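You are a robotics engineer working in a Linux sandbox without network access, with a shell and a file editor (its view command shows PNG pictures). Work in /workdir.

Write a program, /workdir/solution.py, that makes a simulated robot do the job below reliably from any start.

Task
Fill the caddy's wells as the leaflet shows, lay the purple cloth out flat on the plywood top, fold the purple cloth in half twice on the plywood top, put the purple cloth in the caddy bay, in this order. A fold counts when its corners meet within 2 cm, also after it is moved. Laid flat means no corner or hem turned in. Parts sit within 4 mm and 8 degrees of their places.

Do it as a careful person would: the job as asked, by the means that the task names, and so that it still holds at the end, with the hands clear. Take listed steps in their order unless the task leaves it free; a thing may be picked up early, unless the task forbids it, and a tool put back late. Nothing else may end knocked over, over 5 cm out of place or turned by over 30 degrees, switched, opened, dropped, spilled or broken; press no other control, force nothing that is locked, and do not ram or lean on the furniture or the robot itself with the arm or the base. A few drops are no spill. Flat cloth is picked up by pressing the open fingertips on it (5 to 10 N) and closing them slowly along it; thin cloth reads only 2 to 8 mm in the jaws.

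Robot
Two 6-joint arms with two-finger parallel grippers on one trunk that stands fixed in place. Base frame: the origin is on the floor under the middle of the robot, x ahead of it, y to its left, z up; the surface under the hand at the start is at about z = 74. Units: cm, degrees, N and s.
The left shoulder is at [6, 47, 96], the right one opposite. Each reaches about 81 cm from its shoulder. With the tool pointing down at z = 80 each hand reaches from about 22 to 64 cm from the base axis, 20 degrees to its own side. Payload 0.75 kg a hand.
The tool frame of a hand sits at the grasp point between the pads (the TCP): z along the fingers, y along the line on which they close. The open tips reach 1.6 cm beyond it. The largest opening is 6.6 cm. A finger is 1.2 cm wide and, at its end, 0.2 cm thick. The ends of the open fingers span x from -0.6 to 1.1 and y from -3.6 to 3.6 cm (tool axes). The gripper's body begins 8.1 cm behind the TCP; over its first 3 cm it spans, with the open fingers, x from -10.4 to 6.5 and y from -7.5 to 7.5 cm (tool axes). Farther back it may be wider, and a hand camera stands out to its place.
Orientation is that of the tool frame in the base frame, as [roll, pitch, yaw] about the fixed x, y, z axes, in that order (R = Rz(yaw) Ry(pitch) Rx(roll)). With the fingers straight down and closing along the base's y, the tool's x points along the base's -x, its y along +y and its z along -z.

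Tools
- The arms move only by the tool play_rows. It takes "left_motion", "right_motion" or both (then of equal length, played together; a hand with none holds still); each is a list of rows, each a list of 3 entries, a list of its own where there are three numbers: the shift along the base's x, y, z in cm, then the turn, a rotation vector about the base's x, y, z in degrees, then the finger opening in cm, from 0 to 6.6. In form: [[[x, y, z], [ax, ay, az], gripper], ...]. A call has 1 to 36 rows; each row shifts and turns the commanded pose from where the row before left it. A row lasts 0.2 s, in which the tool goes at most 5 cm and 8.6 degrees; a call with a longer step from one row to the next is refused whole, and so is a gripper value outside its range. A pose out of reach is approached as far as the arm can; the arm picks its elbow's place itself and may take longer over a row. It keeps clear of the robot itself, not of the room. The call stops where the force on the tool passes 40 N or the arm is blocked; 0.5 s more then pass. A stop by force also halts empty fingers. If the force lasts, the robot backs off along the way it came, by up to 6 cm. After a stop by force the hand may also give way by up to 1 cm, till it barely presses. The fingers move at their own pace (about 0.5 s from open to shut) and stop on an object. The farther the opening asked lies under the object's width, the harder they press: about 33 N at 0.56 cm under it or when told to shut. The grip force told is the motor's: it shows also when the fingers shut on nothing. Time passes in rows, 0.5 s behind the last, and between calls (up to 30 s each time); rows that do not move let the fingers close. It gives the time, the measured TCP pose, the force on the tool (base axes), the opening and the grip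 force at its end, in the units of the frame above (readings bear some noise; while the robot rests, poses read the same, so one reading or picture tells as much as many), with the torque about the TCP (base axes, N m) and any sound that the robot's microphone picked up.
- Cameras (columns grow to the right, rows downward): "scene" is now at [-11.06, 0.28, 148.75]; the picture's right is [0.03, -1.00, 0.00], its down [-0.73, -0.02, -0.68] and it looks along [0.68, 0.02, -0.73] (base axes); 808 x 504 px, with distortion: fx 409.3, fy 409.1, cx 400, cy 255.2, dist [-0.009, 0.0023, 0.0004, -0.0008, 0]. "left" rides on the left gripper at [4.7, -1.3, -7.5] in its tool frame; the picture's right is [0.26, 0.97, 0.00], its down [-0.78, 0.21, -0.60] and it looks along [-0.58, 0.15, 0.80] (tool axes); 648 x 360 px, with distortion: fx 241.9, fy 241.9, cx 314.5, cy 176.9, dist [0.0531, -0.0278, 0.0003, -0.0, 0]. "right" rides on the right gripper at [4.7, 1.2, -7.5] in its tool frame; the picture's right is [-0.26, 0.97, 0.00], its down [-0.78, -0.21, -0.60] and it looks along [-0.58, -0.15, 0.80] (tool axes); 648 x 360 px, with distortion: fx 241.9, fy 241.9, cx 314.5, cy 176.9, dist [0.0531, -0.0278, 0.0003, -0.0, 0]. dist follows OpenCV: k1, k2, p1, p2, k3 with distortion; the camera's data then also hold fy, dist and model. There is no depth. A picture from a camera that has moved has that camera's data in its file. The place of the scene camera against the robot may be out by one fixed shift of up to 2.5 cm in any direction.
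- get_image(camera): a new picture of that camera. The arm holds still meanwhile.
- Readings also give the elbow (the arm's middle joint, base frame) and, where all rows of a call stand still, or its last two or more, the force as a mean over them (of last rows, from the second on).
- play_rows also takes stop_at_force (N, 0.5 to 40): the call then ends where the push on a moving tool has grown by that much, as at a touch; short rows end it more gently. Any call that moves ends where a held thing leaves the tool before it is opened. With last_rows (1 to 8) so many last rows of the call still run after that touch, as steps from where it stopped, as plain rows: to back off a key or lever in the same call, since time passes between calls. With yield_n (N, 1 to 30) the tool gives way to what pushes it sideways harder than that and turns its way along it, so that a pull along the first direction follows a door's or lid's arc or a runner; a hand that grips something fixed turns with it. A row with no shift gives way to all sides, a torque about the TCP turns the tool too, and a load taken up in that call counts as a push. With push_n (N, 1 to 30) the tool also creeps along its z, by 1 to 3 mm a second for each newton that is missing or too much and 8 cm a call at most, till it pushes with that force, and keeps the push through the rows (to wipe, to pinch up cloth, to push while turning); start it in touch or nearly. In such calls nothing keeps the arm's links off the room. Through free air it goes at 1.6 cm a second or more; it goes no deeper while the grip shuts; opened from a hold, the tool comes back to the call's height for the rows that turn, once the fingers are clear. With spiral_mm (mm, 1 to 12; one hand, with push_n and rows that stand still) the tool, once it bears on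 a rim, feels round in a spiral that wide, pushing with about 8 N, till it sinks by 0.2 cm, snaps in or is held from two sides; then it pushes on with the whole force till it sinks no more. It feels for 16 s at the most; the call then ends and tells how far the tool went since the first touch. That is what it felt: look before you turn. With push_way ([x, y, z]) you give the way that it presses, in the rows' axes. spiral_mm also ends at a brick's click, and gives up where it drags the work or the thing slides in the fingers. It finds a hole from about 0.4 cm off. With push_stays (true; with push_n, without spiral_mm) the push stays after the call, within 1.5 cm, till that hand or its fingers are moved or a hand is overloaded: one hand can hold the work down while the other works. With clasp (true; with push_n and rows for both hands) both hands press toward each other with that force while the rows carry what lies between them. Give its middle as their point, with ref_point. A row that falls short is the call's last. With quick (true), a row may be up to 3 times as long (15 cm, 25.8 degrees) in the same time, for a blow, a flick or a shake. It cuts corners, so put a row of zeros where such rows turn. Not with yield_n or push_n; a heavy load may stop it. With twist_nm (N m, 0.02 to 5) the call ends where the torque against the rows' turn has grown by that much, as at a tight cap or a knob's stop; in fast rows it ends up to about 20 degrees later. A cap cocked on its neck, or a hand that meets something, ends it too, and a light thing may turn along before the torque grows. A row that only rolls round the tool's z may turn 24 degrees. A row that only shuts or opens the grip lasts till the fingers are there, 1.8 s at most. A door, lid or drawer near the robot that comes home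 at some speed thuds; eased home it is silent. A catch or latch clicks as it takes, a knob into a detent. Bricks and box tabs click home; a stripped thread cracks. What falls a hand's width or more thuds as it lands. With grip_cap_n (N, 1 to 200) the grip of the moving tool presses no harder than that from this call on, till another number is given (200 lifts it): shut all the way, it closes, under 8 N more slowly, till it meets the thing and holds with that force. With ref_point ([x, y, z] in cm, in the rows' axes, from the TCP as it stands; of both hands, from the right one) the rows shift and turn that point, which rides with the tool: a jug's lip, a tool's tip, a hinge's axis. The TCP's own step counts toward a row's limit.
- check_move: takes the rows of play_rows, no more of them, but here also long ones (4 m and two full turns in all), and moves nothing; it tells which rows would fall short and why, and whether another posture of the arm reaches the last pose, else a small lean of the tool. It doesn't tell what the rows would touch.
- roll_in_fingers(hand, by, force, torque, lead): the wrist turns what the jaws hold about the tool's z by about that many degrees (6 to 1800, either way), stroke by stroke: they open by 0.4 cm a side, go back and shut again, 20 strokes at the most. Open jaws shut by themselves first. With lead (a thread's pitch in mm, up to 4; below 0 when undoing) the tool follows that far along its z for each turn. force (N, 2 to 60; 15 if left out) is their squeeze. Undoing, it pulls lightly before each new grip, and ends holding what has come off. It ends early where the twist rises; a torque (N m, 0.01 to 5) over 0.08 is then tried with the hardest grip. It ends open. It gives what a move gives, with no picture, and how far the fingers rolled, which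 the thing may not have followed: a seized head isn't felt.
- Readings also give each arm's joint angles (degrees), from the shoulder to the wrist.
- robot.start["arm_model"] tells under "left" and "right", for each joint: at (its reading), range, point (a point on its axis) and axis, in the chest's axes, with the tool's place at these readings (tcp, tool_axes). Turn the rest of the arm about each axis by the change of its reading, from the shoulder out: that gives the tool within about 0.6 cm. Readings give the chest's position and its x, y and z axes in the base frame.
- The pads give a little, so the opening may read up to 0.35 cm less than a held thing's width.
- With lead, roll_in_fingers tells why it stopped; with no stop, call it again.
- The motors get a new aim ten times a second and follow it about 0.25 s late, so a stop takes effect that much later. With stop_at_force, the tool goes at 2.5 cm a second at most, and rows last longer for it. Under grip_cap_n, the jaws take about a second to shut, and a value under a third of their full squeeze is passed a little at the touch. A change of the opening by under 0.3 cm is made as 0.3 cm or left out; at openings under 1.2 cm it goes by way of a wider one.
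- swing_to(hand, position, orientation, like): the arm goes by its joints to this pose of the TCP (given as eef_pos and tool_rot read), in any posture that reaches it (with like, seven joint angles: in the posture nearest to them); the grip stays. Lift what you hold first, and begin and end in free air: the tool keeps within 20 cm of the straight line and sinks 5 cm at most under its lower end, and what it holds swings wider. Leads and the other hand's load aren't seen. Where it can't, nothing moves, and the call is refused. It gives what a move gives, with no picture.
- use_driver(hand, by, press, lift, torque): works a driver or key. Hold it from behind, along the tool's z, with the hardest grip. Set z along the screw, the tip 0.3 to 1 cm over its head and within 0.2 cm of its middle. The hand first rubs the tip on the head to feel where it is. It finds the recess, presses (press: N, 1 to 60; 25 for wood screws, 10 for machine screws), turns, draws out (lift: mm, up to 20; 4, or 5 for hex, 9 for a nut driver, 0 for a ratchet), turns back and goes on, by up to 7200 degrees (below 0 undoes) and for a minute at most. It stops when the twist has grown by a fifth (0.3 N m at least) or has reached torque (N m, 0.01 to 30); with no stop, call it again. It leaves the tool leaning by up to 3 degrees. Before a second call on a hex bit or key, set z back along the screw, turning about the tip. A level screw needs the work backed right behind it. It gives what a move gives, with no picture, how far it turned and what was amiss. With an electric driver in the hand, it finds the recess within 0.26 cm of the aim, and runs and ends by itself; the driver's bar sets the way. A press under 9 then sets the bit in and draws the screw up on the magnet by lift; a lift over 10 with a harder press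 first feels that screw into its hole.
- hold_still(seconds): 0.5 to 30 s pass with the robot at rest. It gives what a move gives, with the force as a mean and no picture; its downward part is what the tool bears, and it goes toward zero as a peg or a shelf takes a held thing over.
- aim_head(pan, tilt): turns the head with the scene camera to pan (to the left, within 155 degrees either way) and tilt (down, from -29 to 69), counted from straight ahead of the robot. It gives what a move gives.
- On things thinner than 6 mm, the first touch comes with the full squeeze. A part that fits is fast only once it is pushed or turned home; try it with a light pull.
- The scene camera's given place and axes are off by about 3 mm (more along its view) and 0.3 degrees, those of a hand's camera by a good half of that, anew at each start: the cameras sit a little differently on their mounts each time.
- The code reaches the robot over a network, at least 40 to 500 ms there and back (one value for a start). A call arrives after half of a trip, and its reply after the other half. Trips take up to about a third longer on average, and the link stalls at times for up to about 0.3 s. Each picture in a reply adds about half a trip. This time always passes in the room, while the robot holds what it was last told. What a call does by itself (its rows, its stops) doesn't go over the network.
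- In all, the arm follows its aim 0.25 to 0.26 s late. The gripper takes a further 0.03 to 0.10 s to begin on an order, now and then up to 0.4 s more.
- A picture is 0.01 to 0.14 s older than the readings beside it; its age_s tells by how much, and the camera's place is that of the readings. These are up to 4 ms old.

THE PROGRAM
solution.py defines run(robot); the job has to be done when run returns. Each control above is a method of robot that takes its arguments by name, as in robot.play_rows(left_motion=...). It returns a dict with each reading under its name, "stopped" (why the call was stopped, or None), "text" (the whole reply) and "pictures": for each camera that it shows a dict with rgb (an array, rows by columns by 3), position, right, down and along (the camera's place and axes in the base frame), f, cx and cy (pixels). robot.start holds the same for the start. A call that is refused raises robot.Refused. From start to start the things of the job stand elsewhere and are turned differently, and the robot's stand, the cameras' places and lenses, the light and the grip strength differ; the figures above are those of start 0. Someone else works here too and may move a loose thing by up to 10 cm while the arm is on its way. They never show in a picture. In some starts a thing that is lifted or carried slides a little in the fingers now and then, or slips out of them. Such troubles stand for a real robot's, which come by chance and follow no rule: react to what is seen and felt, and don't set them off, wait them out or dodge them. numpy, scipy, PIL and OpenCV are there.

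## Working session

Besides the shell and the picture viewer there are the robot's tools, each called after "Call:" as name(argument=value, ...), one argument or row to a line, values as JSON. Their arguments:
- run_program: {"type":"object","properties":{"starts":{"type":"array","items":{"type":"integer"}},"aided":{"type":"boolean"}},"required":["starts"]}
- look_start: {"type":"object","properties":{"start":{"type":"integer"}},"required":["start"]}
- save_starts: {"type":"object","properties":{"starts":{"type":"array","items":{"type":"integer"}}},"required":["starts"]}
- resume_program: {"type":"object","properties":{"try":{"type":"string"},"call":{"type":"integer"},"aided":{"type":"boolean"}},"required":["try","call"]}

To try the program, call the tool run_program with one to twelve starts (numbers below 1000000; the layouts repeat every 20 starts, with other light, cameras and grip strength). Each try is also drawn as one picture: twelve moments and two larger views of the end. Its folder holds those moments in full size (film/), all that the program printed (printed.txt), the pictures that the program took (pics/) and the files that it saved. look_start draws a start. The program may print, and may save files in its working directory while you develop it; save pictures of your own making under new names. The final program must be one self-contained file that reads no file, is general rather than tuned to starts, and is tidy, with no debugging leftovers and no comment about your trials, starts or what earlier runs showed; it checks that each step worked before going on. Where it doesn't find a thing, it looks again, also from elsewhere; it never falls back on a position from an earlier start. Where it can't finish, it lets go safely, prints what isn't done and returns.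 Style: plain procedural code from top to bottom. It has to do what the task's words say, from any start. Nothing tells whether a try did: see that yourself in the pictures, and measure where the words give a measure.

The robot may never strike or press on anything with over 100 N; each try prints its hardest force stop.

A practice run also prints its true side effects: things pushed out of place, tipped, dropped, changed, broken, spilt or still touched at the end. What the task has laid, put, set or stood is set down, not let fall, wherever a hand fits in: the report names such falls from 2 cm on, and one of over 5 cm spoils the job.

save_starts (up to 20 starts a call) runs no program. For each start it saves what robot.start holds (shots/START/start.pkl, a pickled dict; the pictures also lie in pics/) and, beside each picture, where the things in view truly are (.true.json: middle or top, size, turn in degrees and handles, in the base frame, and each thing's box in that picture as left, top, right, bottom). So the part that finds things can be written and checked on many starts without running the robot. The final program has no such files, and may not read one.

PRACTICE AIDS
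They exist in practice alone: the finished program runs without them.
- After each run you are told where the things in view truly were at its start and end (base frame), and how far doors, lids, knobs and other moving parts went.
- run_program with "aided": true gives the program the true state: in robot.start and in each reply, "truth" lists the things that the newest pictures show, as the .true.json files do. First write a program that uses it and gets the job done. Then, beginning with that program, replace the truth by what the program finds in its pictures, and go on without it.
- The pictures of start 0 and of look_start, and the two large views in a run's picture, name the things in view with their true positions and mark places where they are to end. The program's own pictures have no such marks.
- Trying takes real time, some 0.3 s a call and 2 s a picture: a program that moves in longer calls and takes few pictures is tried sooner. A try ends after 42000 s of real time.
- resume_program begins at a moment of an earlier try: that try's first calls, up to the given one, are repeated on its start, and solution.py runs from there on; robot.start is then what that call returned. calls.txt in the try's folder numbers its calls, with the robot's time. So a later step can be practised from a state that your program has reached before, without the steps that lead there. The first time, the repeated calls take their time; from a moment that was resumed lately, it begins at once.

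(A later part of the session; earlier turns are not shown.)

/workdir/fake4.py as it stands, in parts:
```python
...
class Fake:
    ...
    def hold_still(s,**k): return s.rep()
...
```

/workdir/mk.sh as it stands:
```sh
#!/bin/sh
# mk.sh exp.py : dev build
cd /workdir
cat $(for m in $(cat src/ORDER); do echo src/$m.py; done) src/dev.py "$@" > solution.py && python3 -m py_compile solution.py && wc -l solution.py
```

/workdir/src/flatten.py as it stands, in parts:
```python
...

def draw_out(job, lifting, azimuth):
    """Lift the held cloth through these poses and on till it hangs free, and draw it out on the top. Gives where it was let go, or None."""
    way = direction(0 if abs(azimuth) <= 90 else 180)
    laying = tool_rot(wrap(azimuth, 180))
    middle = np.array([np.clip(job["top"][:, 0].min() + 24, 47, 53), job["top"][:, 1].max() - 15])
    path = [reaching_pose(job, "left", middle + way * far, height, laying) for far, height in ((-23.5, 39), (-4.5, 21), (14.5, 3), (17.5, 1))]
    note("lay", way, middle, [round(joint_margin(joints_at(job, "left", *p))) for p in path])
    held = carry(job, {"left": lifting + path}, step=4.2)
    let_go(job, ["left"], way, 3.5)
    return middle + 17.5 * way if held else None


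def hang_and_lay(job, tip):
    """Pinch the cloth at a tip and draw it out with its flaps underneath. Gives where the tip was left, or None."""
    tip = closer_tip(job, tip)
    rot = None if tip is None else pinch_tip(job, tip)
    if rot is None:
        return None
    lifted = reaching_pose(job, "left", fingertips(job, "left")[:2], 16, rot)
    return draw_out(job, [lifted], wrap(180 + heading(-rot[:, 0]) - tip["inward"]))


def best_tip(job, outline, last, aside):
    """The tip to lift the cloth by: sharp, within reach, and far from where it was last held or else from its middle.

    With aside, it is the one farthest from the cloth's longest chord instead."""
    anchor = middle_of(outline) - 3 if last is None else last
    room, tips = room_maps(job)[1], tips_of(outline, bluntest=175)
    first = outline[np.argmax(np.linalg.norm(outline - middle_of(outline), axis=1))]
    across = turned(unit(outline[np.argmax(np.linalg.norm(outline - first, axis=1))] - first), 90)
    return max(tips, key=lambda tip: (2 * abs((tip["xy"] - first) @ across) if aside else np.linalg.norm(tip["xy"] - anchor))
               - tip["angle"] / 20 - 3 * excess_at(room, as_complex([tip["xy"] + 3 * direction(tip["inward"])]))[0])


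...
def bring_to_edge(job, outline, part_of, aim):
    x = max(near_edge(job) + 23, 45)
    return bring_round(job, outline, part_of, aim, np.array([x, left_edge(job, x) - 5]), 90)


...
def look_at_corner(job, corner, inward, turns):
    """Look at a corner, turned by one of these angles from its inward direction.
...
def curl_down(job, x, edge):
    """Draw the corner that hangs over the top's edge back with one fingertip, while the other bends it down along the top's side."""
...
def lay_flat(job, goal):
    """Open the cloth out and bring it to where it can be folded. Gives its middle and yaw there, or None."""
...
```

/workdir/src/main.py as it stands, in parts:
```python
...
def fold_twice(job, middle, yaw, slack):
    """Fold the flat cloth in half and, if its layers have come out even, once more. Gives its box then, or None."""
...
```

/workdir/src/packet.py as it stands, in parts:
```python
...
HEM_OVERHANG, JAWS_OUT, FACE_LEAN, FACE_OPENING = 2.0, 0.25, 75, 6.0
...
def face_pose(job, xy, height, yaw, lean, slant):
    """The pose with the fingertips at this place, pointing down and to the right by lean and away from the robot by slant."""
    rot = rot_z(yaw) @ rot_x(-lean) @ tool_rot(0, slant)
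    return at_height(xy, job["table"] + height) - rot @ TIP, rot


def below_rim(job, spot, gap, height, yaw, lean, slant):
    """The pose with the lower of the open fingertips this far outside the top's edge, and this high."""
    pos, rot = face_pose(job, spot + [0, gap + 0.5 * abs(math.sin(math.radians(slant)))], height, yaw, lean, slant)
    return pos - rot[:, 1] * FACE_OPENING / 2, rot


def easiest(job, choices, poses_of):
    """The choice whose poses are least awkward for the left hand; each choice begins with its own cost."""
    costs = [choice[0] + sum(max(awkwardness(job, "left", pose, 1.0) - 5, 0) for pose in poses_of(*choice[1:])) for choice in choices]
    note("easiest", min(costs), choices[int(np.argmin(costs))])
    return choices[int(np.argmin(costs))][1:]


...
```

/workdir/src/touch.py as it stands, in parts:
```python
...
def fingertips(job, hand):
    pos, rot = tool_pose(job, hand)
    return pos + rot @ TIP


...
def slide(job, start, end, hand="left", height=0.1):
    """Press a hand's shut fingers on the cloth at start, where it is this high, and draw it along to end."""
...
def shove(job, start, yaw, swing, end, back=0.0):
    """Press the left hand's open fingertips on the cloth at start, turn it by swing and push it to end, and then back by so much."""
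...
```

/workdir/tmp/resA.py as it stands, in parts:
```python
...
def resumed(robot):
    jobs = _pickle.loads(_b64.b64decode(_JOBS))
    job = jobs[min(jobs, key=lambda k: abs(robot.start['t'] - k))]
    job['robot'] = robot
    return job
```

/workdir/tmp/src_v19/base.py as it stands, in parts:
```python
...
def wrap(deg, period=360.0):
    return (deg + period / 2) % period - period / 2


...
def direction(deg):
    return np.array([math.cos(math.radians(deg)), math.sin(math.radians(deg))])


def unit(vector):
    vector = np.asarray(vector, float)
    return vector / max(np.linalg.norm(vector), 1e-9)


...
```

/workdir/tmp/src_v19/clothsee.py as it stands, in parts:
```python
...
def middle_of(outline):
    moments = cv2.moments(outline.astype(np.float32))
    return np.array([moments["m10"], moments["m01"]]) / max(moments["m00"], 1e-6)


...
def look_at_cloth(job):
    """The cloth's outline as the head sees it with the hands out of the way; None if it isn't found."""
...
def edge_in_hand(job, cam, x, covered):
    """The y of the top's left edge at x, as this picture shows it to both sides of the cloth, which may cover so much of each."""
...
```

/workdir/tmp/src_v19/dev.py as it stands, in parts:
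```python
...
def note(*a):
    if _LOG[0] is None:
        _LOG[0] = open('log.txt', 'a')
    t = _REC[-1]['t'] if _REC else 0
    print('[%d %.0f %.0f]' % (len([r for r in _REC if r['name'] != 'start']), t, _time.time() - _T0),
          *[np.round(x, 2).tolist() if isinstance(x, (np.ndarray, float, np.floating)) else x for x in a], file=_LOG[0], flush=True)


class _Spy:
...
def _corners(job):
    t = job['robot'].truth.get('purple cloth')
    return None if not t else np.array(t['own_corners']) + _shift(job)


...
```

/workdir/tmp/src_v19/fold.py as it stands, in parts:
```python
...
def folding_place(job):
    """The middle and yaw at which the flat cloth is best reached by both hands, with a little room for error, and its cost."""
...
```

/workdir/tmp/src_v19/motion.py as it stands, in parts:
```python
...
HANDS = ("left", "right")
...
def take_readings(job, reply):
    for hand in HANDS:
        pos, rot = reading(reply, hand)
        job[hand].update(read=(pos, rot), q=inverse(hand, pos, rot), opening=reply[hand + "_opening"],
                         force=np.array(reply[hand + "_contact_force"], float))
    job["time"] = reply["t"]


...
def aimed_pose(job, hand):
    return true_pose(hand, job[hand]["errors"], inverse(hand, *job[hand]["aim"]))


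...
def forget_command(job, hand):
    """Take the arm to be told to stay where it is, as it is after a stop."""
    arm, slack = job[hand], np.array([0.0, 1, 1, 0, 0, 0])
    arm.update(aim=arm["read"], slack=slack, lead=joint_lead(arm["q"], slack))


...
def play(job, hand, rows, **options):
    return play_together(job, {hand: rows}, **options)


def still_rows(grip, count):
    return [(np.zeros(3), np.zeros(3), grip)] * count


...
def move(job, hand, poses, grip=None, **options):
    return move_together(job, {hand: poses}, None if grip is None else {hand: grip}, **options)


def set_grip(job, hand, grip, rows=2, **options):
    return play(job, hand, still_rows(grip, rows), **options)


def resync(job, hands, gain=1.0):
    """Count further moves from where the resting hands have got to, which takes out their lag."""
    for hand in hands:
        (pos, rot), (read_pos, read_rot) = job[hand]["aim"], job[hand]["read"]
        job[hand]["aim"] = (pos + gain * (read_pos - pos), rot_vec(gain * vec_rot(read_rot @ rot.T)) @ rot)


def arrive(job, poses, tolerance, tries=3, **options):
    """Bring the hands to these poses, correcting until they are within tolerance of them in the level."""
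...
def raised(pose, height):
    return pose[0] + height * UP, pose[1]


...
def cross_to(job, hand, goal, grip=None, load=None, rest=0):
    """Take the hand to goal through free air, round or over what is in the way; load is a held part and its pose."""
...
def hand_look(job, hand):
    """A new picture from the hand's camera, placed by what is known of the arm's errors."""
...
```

```bash
cd /workdir && cp -r src tmp/src_v20 && cp tmp/src_v18/packet.py tmp/src_v18/main.py src/ && python3 - <<'EOF'
s=open('src/flatten.py').read()
v=open('tmp/src_v18/flatten.py').read()
a=s.index('def draw_out'); b=s.index('def best_tip')
s=s[:a]+v[v.index('def hang_and_lay'):v.index('def best_tip')]+s[b:]
open('src/flatten.py','w').write(s)
EOF
for f in $(cat src/ORDER); do diff -q tmp/src_v18/$f.py src/$f.py; done; sed -n 95,200p src/packet.py
cat > t109.py <<'EOF'
# corner inspections: short vs truth
import sys,glob,re
rows=[]
for b in sys.argv[1:]:
    for d in sorted(glob.glob('runs/%s_*'%b)):
        L=open(d+'/log.txt').read().split('\n')
        for i,l in enumerate(L):
            m=re.search(r'corner \[.*short (\S+) view (\S+) (\w+)',l)
            if m and i+1<len(L):
                t=re.search(r'true (\w) off (\S+) high (\S+)',L[i+1])
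                if t and m.group(3)=='True': rows.append((float(m.group(1)),abs(float(m.group(2)))>120,t.group(1),float(t.group(2)),float(t.group(3)),d[-3:]))
out=sorted(r for r in rows if not r[1])
print(len(out))
import numpy as np
print(np.histogram([r[0] for r in out],np.arange(0,1.3,0.1))[0])
for r in out:
    if r[0]>0.55 or r[3]>1.1 or r[4]>0.8: print(r)
print('inside'); print([r for r in sorted(rows) if r[1]])
EOF
python3 t109.py 041 044 045 | tr '\n' ' ' | sed 's/False, //g; s/True, //g'
```

```text
Files tmp/src_v18/flatten.py and src/flatten.py differ
    return None


def face_pose(job, xy, height, yaw, lean, slant):
    """The pose with the fingertips at this place, pointing down and to the right by lean and away from the robot by slant."""
    rot = rot_z(yaw) @ rot_x(-lean) @ tool_rot(0, slant)
    return at_height(xy, job["table"] + height) - rot @ TIP, rot


def below_rim(job, spot, gap, height, yaw, lean, slant):
    """The pose with the lower of the open fingertips this far outside the top's edge, and this high."""
    pos, rot = face_pose(job, spot + [0, gap + 0.5 * abs(math.sin(math.radians(slant)))], height, yaw, lean, slant)
    return pos - rot[:, 1] * FACE_OPENING / 2, rot


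def grip_faces(job, spot, *attitude):
    """Shut the left hand on the cloth that stands out at this spot of the edge, the lower finger rising along the top's side."""
    cross_to(job, "left", below_rim(job, spot, 4, 2.5, *attitude), FACE_OPENING)
    move(job, "left", [below_rim(job, spot, 4, -2.3, *attitude)], step=2.5)
    arrive(job, {"left": below_rim(job, spot, 1.2, -2.3, *attitude)}, 0.25, 2, step=1.5)
    low = below_rim(job, spot, JAWS_OUT, -1.9, *attitude)
    move(job, "left", [low], step=0.6, rest=1)
    _flaps(job, "open", ["left"], attitude[0], True)  # DEV
    drift = face_pose(job, spot + [0, JAWS_OUT], 0.4, *attitude)[0] - low[0]
    play(job, "left", [(drift / 5, np.zeros(3), grip) for grip in (5.0, 4.0, 3.0, 2.0, 1.0)] + still_rows(0, 2), grip_cap_n=200)
    _flaps(job, "shut", ["left"], attitude[0], True)  # DEV
    return THINNEST_HOLD < job["left"]["opening"] < 2.0


def easiest(job, choices, poses_of):
    """The choice whose poses are least awkward for the left hand; each choice begins with its own cost."""
    costs = [choice[0] + sum(max(awkwardness(job, "left", pose, 1.0) - 5, 0) for pose in poses_of(*choice[1:])) for choice in choices]
    note("easiest", min(costs), choices[int(np.argmin(costs))])
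    return choices[int(np.argmin(costs))][1:]


def release_faces(job, way):
    """Open the fingers a little and draw them off the cloth along way, level at first."""
    set_grip(job, "left", job["left"]["opening"] + 1.3)
    pose = aimed_pose(job, "left")
    move(job, "left", [(pose[0] + at_height(way * far, high), pose[1]) for far, high in ((1.5, 0.5), (3.0, 2.5), (3.0, 8))], step=1.5)


def take_by_faces(job, box, quarters, overhang, across, slants):
    """Push the folded cloth over the edge and grip it there, so far across from its middle line. Gives its box and the hand's slant, or None."""
    for turns in (quarters, 0, 0):
        placed = hang_over_edge(job, box, turns, overhang)
        if placed is None:
            return None
        box, edge = placed
        along, line = direction(box[1] + 90), box[0] + turned([across, 0], box[1])
        spot = line + along * (edge - line[1]) / along[1]
        choices = [(0.3 * abs(lean - FACE_LEAN) + 0.1 * slant, lean, slant) for lean in range(45, 81, 5) for slant in slants]
        lean, slant = easiest(job, choices, lambda lean, slant: [below_rim(job, spot, 4, -2.3, box[1], lean, slant)])
        if grip_faces(job, spot, box[1], lean, slant):
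            return box, slant
        release_faces(job, along)
    return None


def resting_corner(job, middle, yaw):
    """Where the head sees the far corner of the strip's right end, in the strip's axes."""
    outline = outline_of(scene_look(job), job["table"] + 0.2)
    points = np.zeros((0, 2)) if outline is None else turned(outline - middle, -yaw)
    return np.array([edge_along(points, 0, HALF / 2, 4 - HALF, 3), edge_along(points, 1, -HALF, 3.5, 3)])


def fold_again(job, box):
    """Turn the strip's left half over onto its right half. Gives the box where it should then lie, or None."""
    taken = take_by_faces(job, box, 0, HEM_OVERHANG, 2.0, (0, 10, 20))
    if taken is None:
        return None
    (middle, yaw, size), slant = taken
    along, tips = direction(yaw + 90), fingertips(job, "left")[:2]
    reach = (tips - middle) @ along
    line, corner = tips - reach * along, resting_corner(job, middle, yaw)
    arc = [face_pose(job, line + along * far * reach, high * reach, yaw, lean, slant) for far, high, lean in TURNING]
    carry(job, {"left": arc[:3]}, step=2.2, rest=1)
    drift = turned(np.nan_to_num(resting_corner(job, middle, yaw) - corner), yaw)
    note("DRIFT", drift); _flaps(job, "arc 2", ["left"], yaw)
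    held = carry(job, {"left": [(pos + at_height(drift, 0), rot) for pos, rot in arc[3:]]}, step=2.2)
    arrive(job, {"left": face_pose(job, line + drift - along * (reach + UPPER_LEAD), 1.5, yaw, TURNING[-1][2], slant)}, 0.25, 2, step=1.5)
    _flaps(job, "laid 2", ["left"], yaw, True)  # DEV
    release_faces(job, -along)
    return (middle + drift - along * HALF / 2, yaw, np.array([size[0], HALF])) if held else None


def bay_middle(job):
    return caddy_point(job["caddy"], (BAY_END + WALL - CADDY_HALF[0]) / 2, 0, 0)[:2]


def leaning_pose(job, xy, height, yaw, lean, slant):
    """A face pose that leans more where the arm's reach demands it."""
    poses = [face_pose(job, xy, height, yaw, more, slant) for more in range(lean, 88, 3)]
    return max(poses, key=lambda pose: min(joint_margin(joints_at(job, "left", *pose)), 1))


def bay_path(job, grip, short, slant):
    """The poses in which the hanging cloth is set down at the bay's right side and laid back; grip is where it is held, from its middle."""
    yaw, hanging = job["caddy"]["yaw"], HALF / 2 + grip[1] - 0.5
    end = bay_middle(job) + turned(grip + [0, short - 1.0], yaw)
    stops = ((12, hanging + 5.5, 12), (12, hanging + 1.2, 12), (7, hanging - 1.5, 20), (3.5, hanging - 4.5, 28), (1, 4.5 + 0.3 * short, 36), (0, 2.0 + 0.5 * short, 42))
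    return [leaning_pose(job, end - direction(yaw + 90) * far, high, yaw, lean, slant) for far, high, lean in stops]


def put_in_bay(job, box, quarters):
225 [19 58 47 22 23 17  7  7  6  5  2  2] (0.13, 'B', 1.11, 0.6, '163') (0.2, 'D', 0.82, 0.9, '160') (0.26, 'C', 2.47, 0.0, '156') (0.31, 'D', 1.11, 0.1, '112') (0.39, 'D', 0.88, 1.3, '142') (0.44, 'D', 0.92, 1.3, '142') (0.52, 'D', 0.96, 1.3, '142') (0.56, 'D', 0.49, 0.1, '112') (0.56, 'D', 0.51, 1.1, '141') (0.57, 'D', 0.45, 0.1, '112') (0.58, 'C', 0.49, 0.3, '141') (0.59, 'A', 0.74, 0.2, '113') (0.6, 'A', 0.64, 0.0, '116') (0.61, 'C', 0.43, 0.4, '142') (0.64, 'D', 0.62, 0.2, '146') (0.64, 'D', 1.12, 0.0, '154') (0.66, 'D', 0.67, 0.8, '157') (0.66, 'D', 1.14, 1.0, '141') (0.67, 'C', 0.7, 1.0, '142') (0.69, 'D', 0.84, 0.7, '162') (0.72, 'D', 0.76, 0.2, '152') (0.73, 'B', 1.32, 0.0, '157') (0.74, 'A', 0.47, 1.2, '150') (0.77, 'C', 0.61, 0.0, '116') (0.77, 'C', 0.73, 1.1, '142') (0.78, 'D', 1.12, 1.0, '142') (0.79, 'B', 0.67, 0.0, '160') (0.82, 'C', 0.62, 0.0, '152') (0.84, 'A', 0.95, 1.3, '103') (0.84, 'B', 2.09, 0.5, '158') (0.85, 'A', 0.51, 0.8, '160') (0.85, 'D', 1.01, 0.0, '159') (0.88, 'B', 1.63, 0.0, '115') (0.94, 'D', 1.1, 1.0, '141') (0.95, 'C', 0.89, 1.1, '142') (0.98, 'D', 0.8, 1.0, '142') (0.98, 'D', 1.07, 1.0, '142') (0.99, 'A', 0.08, 1.2, '103') (1.0, 'D', 0.6, 1.3, '145') (1.03, 'B', 1.19, 0.0, '160') (1.17, 'B', 1.81, 0.0, '140') (1.18, 'B', 1.83, 0.0, '157') (1.29, 'A', 0.9, 1.5, '103') (1.29, 'B', 0.86, 1.7, '148') (1.39, 'D', 1.77, 0.9, '141') (1.45, 'D', 1.59, 0.2, '154') (1.69, 'A', 0.37, 1.4, '103') (1.71, 'B', 3.14, 0.0, '143') (1.71, 'D', 1.54, 1.6, '162') (1.82, 'A', 0.46, 1.3, '103') (2.5, 'D', 5.42, 0.0, '155') (2.91, 'B', 4.11, 1.7, '103') inside [(0.1, 'D', 0.98, 0.9, '145'), (0.12, 'B', 1.65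, 1.7, '148'), (0.18, 'A', 1.95, 1.6, '103'), (0.18, 'C', 0.84, 1.0, '142'), (0.27, 'D', 1.95, 1.6, '162'), (0.31, 'A', 0.71, 1.3, '103'), (0.46, 'A', 0.72, 1.2, '103'), (0.64, 'B', 1.18, 0.0, '143'), (0.84, 'D', 1.82, 0.9, '141'), (1.11, 'B', 1.15, 0.0, '160'), (1.27, 'D', 1.8, 0.0, '154'), (1.31, 'B', 2.15, 0.0, '157'), (1.43, 'B', 2.25, 0.0, '140'), (2.32, 'B', 4.56, 1.7, '103'), (3.05, 'D', 6.42, 0.0, '155')] 
```

```bash
cd /workdir && cat > exp_x1.py <<'EOF'


DEV_LIMIT = 3000


def _state(job, tag):
    c = _corners(job)
    note('STATE', tag, 'sides', np.linalg.norm(c - np.roll(c, -1, 0), axis=1).round(1), 'diag', np.linalg.norm(c[:2, :2] - c[2:, :2], axis=1).round(1), 'z', (c[:, 2] - 74.1).round(1))


def _tip(job, tag, edge):
    hand_look(job, 'left')
    c = _corners(job)
    tip = c[np.argmax(c[:, 1])]
    f = fingertips(job, 'left')
    note('TIP', tag, 'corner', tip - [f[0], edge, 74.1], 'fingers', f - [f[0], edge, 74], 'opening', job['left']['opening'])


def curl_up(job, x, edge):
    spot = np.array([x, edge])
    choices = [(0.3 * abs(lean - FACE_LEAN) + 0.1 * slant, lean, slant) for lean in range(45, 81, 5) for slant in (0, 10, 20)]
    attitude = (0, *easiest(job, choices, lambda lean, slant: [below_rim(job, spot, 4, -2.3, 0, lean, slant)]))
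    cross_to(job, "left", below_rim(job, spot, 4, 2.5, *attitude), FACE_OPENING)
    move(job, "left", [below_rim(job, spot, 4, -2.3, *attitude)], step=2.5)
    arrive(job, {"left": below_rim(job, spot, 1.2, -2.3, *attitude)}, 0.25, 2, step=1.5)
    move(job, "left", [below_rim(job, spot, 0.1, -1.9, *attitude)], step=0.6, rest=1)
    _tip(job, 'under', edge)
    low = below_rim(job, spot, 1.0, 0.1, *attitude)
    move(job, "left", [below_rim(job, spot, 0.1, -0.6, *attitude), low], step=0.4, rest=1)
    _tip(job, 'wiped', edge)
    drift = face_pose(job, spot + [0, 1.0], 0.2, *attitude)[0] - low[0]
    play(job, "left", [(drift / 5, np.zeros(3), grip) for grip in (5.0, 4.0, 3.0, 2.0, 1.0)] + still_rows(0, 2), grip_cap_n=200)
    _tip(job, 'shut', edge)
    move(job, "left", [face_pose(job, spot + [0, 0.9], 0.1, 0, lean, attitude[2]) for lean in (40, 5)], step=1.0, rest=1)
    _tip(job, 'stood', edge)
    set_grip(job, 'left', 3.0)
    pose = aimed_pose(job, 'left')
    move(job, 'left', [raised(pose, 3), raised(pose, 8)], rest=2)
    _tip(job, 'left', edge)
    resync(job, ['left'])


def dress_corner(job, outline, aim):
    brought = bring_to_edge(job, outline, corner_of, aim)
    sight = brought and look_at_corner(job, brought[1], brought[0] + 180, (180, 165, 195))
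    if sight:
        corner, inward, short, cam = sight
        edge = edge_in_hand(job, cam, corner[0], 3)
        shove(job, corner + 9.3 * direction(inward), wrap(inward + 90), wrap(-90 - inward), np.array([corner[0], edge - 2.3]), 2.3)
        curl_down(job, corner[0], edge)
        if short > 0.6:
            for overhang, tolerance in ((-1.0, 0), (2.1, 0), (2.1, 0.3), (2.1, 0.5)):
                again = look_at_corner(job, np.array([corner[0], edge + 1]), -90, (180, 165, 195))
                if again is None:
                    note('UNSEEN'); break
                corner, inward, short, cam = again
                edge = edge_in_hand(job, cam, corner[0], 3)
                note('OVERHANG', corner[1] - edge, inward, short)
                if abs(corner[1] - edge - overhang) < tolerance:
                    break
                shove(job, corner + 7 * direction(inward), wrap(inward + 90), wrap(-90 - inward), np.array([corner[0], edge + overhang - 7]))
            curl_up(job, corner[0], edge)
            look_at_corner(job, np.array([corner[0], edge + 1]), -90, (180, 165, 195))
        outline = look_at_cloth(job)
    if sight and outline is not None:
        opposite = outline[np.argmin(outline[:, 1])]
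        start = opposite + 4 * unit(middle_of(outline) - opposite)
        slide(job, start, start - [0, 12])
    return brought is not None


def run(robot):
    global DEV_LIMIT
    robot = _Spy(robot)
    first = robot.hold_still(seconds=0.5)
    job = resumed(robot)
    take_readings(job, first)
    for hand in HANDS:
        forget_command(job, hand)
    DEV_LIMIT = job['time'] + 400
    outline = look_at_cloth(job)
    _state(job, 'before')
    dress_corner(job, outline, 90)
    look_at_cloth(job)
    _state(job, 'after')
    flat = lay_flat(job, folding_place(job))
    if flat:
        fold_twice(job, *flat)
EOF
./mk.sh tmp/resA.py exp_x1.py
```

```text
3289 solution.py
```

Call:
resume_program(
  try="045_start155",
  call=350,
  aided=true,
)

```text
start 155: the program ran to its end; ended at 986 s after 122 calls; force stops 0; side effects: none; picture: runs/057_start155/film.png
truly, at the start (base frame, cm): wax tin middle [23.5, -53.4, 76.4], turned 83.0 degrees; pocket lube can middle [28.8, -39.9, 79.6], turned -173.0 degrees; tyre sealant bottle middle [49.7, -50.3, 78.6], turned 140.0 degrees; chrome polish bottle middle [44.2, -39.8, 78.9], turned -99.0 degrees; visor spray bottle middle [51.2, -35.8, 79.0], turned 10.0 degrees; touch-up paint bottle middle [27.0, -30.3, 77.4], turned -88.0 degrees; spare bulb case middle [55.4, -43.7, 76.9], turned -121.0 degrees; purple cloth middle [36.0, 13.9, 76.1], its own corners [[31.0, 13.5, 74.1], [34.5, 4.4, 74.1], [29.8, 14.0, 76.4], [45.8, 21.8, 74.1]], 19% lying open; plywood top top [51.0, -5.0, 74.0], turned -90.0 degrees; caddy bay top [29.6, -15.0, 74.4], turned -90.0 degrees; care kit caddy middle [36.0, -15.0, 75.5], turned -90.0 degrees; leaflet middle [71.9, -16.2, 87.3], turned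 -87.0 degrees
truly, at the end (base frame, cm): wax tin middle [48.9, -8.6, 76.8], turned -131.0 degrees; pocket lube can middle [49.3, -15.7, 80.0], turned -162.0 degrees; tyre sealant bottle middle [49.3, -22.2, 79.0], turned -91.0 degrees; chrome polish bottle middle [42.6, -8.1, 79.3], turned -90.0 degrees; visor spray bottle middle [42.9, -14.0, 79.4], turned -65.0 degrees; touch-up paint bottle middle [42.9, -18.7, 77.8], turned -43.0 degrees; spare bulb case middle [42.8, -23.1, 77.3], turned -90.0 degrees; purple cloth middle [35.7, 38.7, 74.5], its own corners [[42.2, 32.1, 74.2], [42.3, 32.2, 74.1], [42.0, 30.8, 75.8], [41.4, 31.9, 75.2]], 27% lying open; plywood top top [51.0, -5.0, 74.0], turned -90.0 degrees; caddy bay top [29.7, -14.9, 74.4], turned -90.0 degrees
```

```bash
cd /workdir; grep "TIP\|STATE\|OVERHANG\|corner \|   true\|CURLING\|SURVEY\|FAULT\|hang 1\|laid\|GAPS\|STOPPED\|shut\|arc" runs/057_start155/log.txt | cut -c1-210 | sed 's/^\[\([0-9]*\) [0-9]* [0-9]*\] /\1 /'
```

```text
3 STATE before sides [29.0, 29.4, 24.8, 25.6] diag [41.4, 35.0] z [0.0, 0.0, 0.0, 0.0]
5 corner [47.58, 53.39] -103.18 short 3.13 view 165.0 True
5    true D off 6.51 high 0.0 [-2.1, -6.16]
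19 CURLING outer [47.9, 0.68, -0.37] force [9.1, 7.1, 4.2] corner [-0.03, -0.16, -0.7] edge err 0.26
21 CURLING outer [47.96, -0.02, -1.44] force [10.3, 6.2, 3.5] corner [0.72, -0.16, -0.6] edge err 0.26
29 TIP under corner [1.11, -1.26, -3.2] fingers [0.0, -0.75, 1.03] opening 5.99
31 TIP wiped corner [0.82, -0.86, -3.2] fingers [0.0, 0.03, 3.02] opening 5.99
33 TIP shut corner [0.9, -0.86, -3.2] fingers [0.0, 0.91, 0.44] opening 0.0
35 TIP stood corner [0.77, -0.86, -3.2] fingers [0.0, 0.8, 0.32] opening 0.0
38 TIP left corner [0.83, -0.96, -3.3] fingers [0.0, 0.93, 8.2] opening 3.0
48 STATE after sides [29.2, 29.5, 29.3, 29.4] diag [41.4, 41.6] z [0.0, 0.0, 0.0, 0.0]
52 corner [47.4, 56.25] -94.55 short 0.18 view 60.0 True
52    true D off 0.51 high 0.0 [-0.42, 0.28]
54 corner [23.94, 38.13] -6.89 short 0.18 view -90.0 True
54    true C off 0.30 high 0.0 [-0.06, 0.29]
56 corner [42.26, 15.0] 82.68 short 0.25 view -90.0 True
56    true B off 0.30 high 0.0 [-0.19, 0.23]
56 FAULT None [np.float64(83.0), np.float64(173.0), np.float64(263.0)]
64 corner [50.79, 5.16] 145.64 short 0.41 view 90.0 True
64    true A off 0.48 high 0.0 [-0.31, 0.37]
64 FAULT None [np.float64(58.0), np.float64(148.0), np.float64(238.0), np.float64(328.0)]
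68 SURVEY [102.07, 104.93, 100.71, 116.92] [29.92, 29.69]
68 GAPS survey [28.8, 29.4, 29.5, 29.4, 41.4, 41.4] [[50.5, 5.5, 74.1], [22.4, -0.9, 74.1], [15.5, 27.7, 74.1], [44.2, 34.3, 74.1]] top 74.8
68 GAPS flat [28.8, 29.4, 29.5, 29.4, 41.4, 41.4] [[50.5, 5.5, 74.1], [22.4, -0.9, 74.1], [15.5, 27.7, 74.1], [44.2, 34.3, 74.1]] top 74.8
80 FLAPS hang 1 left tip [51.1, 31.3, 89.1] hold 0.22 C[-3.0, 1.5, 1.5] D[-2.3, -0.5, 3.2] top 90.1
80 FLAPS hang 1 right tip [50.8, 4.4, 88.1] hold 0.22 A[1.9, -0.9, 1.5] B[1.6, -0.1, 1.4] top 90.1
81 FLAPS laid 1 left tip [28.7, 31.4, 75.2] hold 0.22 C[12.5, 1.8, 0.1] D[11.3, -0.0, 0.1] top 76.1
81 FLAPS laid 1 right tip [28.5, 4.6, 74.7] hold 0.22 A[13.2, -1.4, 0.2] B[13.2, -1.3, 0.0] top 76.1
86 GAPS fold1 [0.2, 2.1, 28.2, 29.7, 29.8, 28.0] [[41.8, 3.2, 74.3], [41.7, 3.3, 74.1], [41.3, 33.0, 74.1], [40.1, 31.3, 74.3]] top 75.3
95 overhang 1.51 -1.75 seen 2.11
95 GAPS shoved [0.2, 2.1, 28.0, 29.5, 29.6, 27.9] [[41.2, 32.4, 74.3], [41.2, 32.5, 74.1], [41.9, 62.0, 74.0], [40.6, 60.4, 74.3]] top 75.1
102 GAPS shoved [0.2, 2.1, 28.0, 29.6, 29.6, 28.0] [[41.4, 32.9, 74.3], [41.3, 32.9, 74.1], [42.2, 62.5, 73.8], [40.9, 60.9, 74.2]] top 75.1
111 FLAPS shut left tip [37.2, 60.4, 74.8] hold 0.22 A[5.1, -27.3, 0.2] B[5.0, -27.3, 0.0] C[4.9, 2.5, -0.1] D[3.7, 0.7, 0.2] top 75.1
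114 FLAPS arc 2 left tip [36.8, 47.2, 84.7] hold 0.22 A[5.1, -14.1, 0.2] B[5.0, -14.1, 0.0] C[4.5, 2.0, 12.5] D[3.9, 1.4, 10.5] top 86.6
118 FLAPS laid 2 left tip [36.3, 33.7, 75.5] hold 0.22 A[5.0, -0.9, 0.2] B[5.0, -0.7, 0.0] C[4.9, -1.9, 2.6] D[4.2, -0.4, 1.6] top 76.9
122 GAPS fold2 [0.2, 1.4, 1.3, 2.2, 2.1, 1.5] [[41.3, 32.7, 74.2], [41.4, 32.8, 74.1], [41.1, 31.4, 75.8], [40.5, 32.5, 75.2]] top 75.9
```

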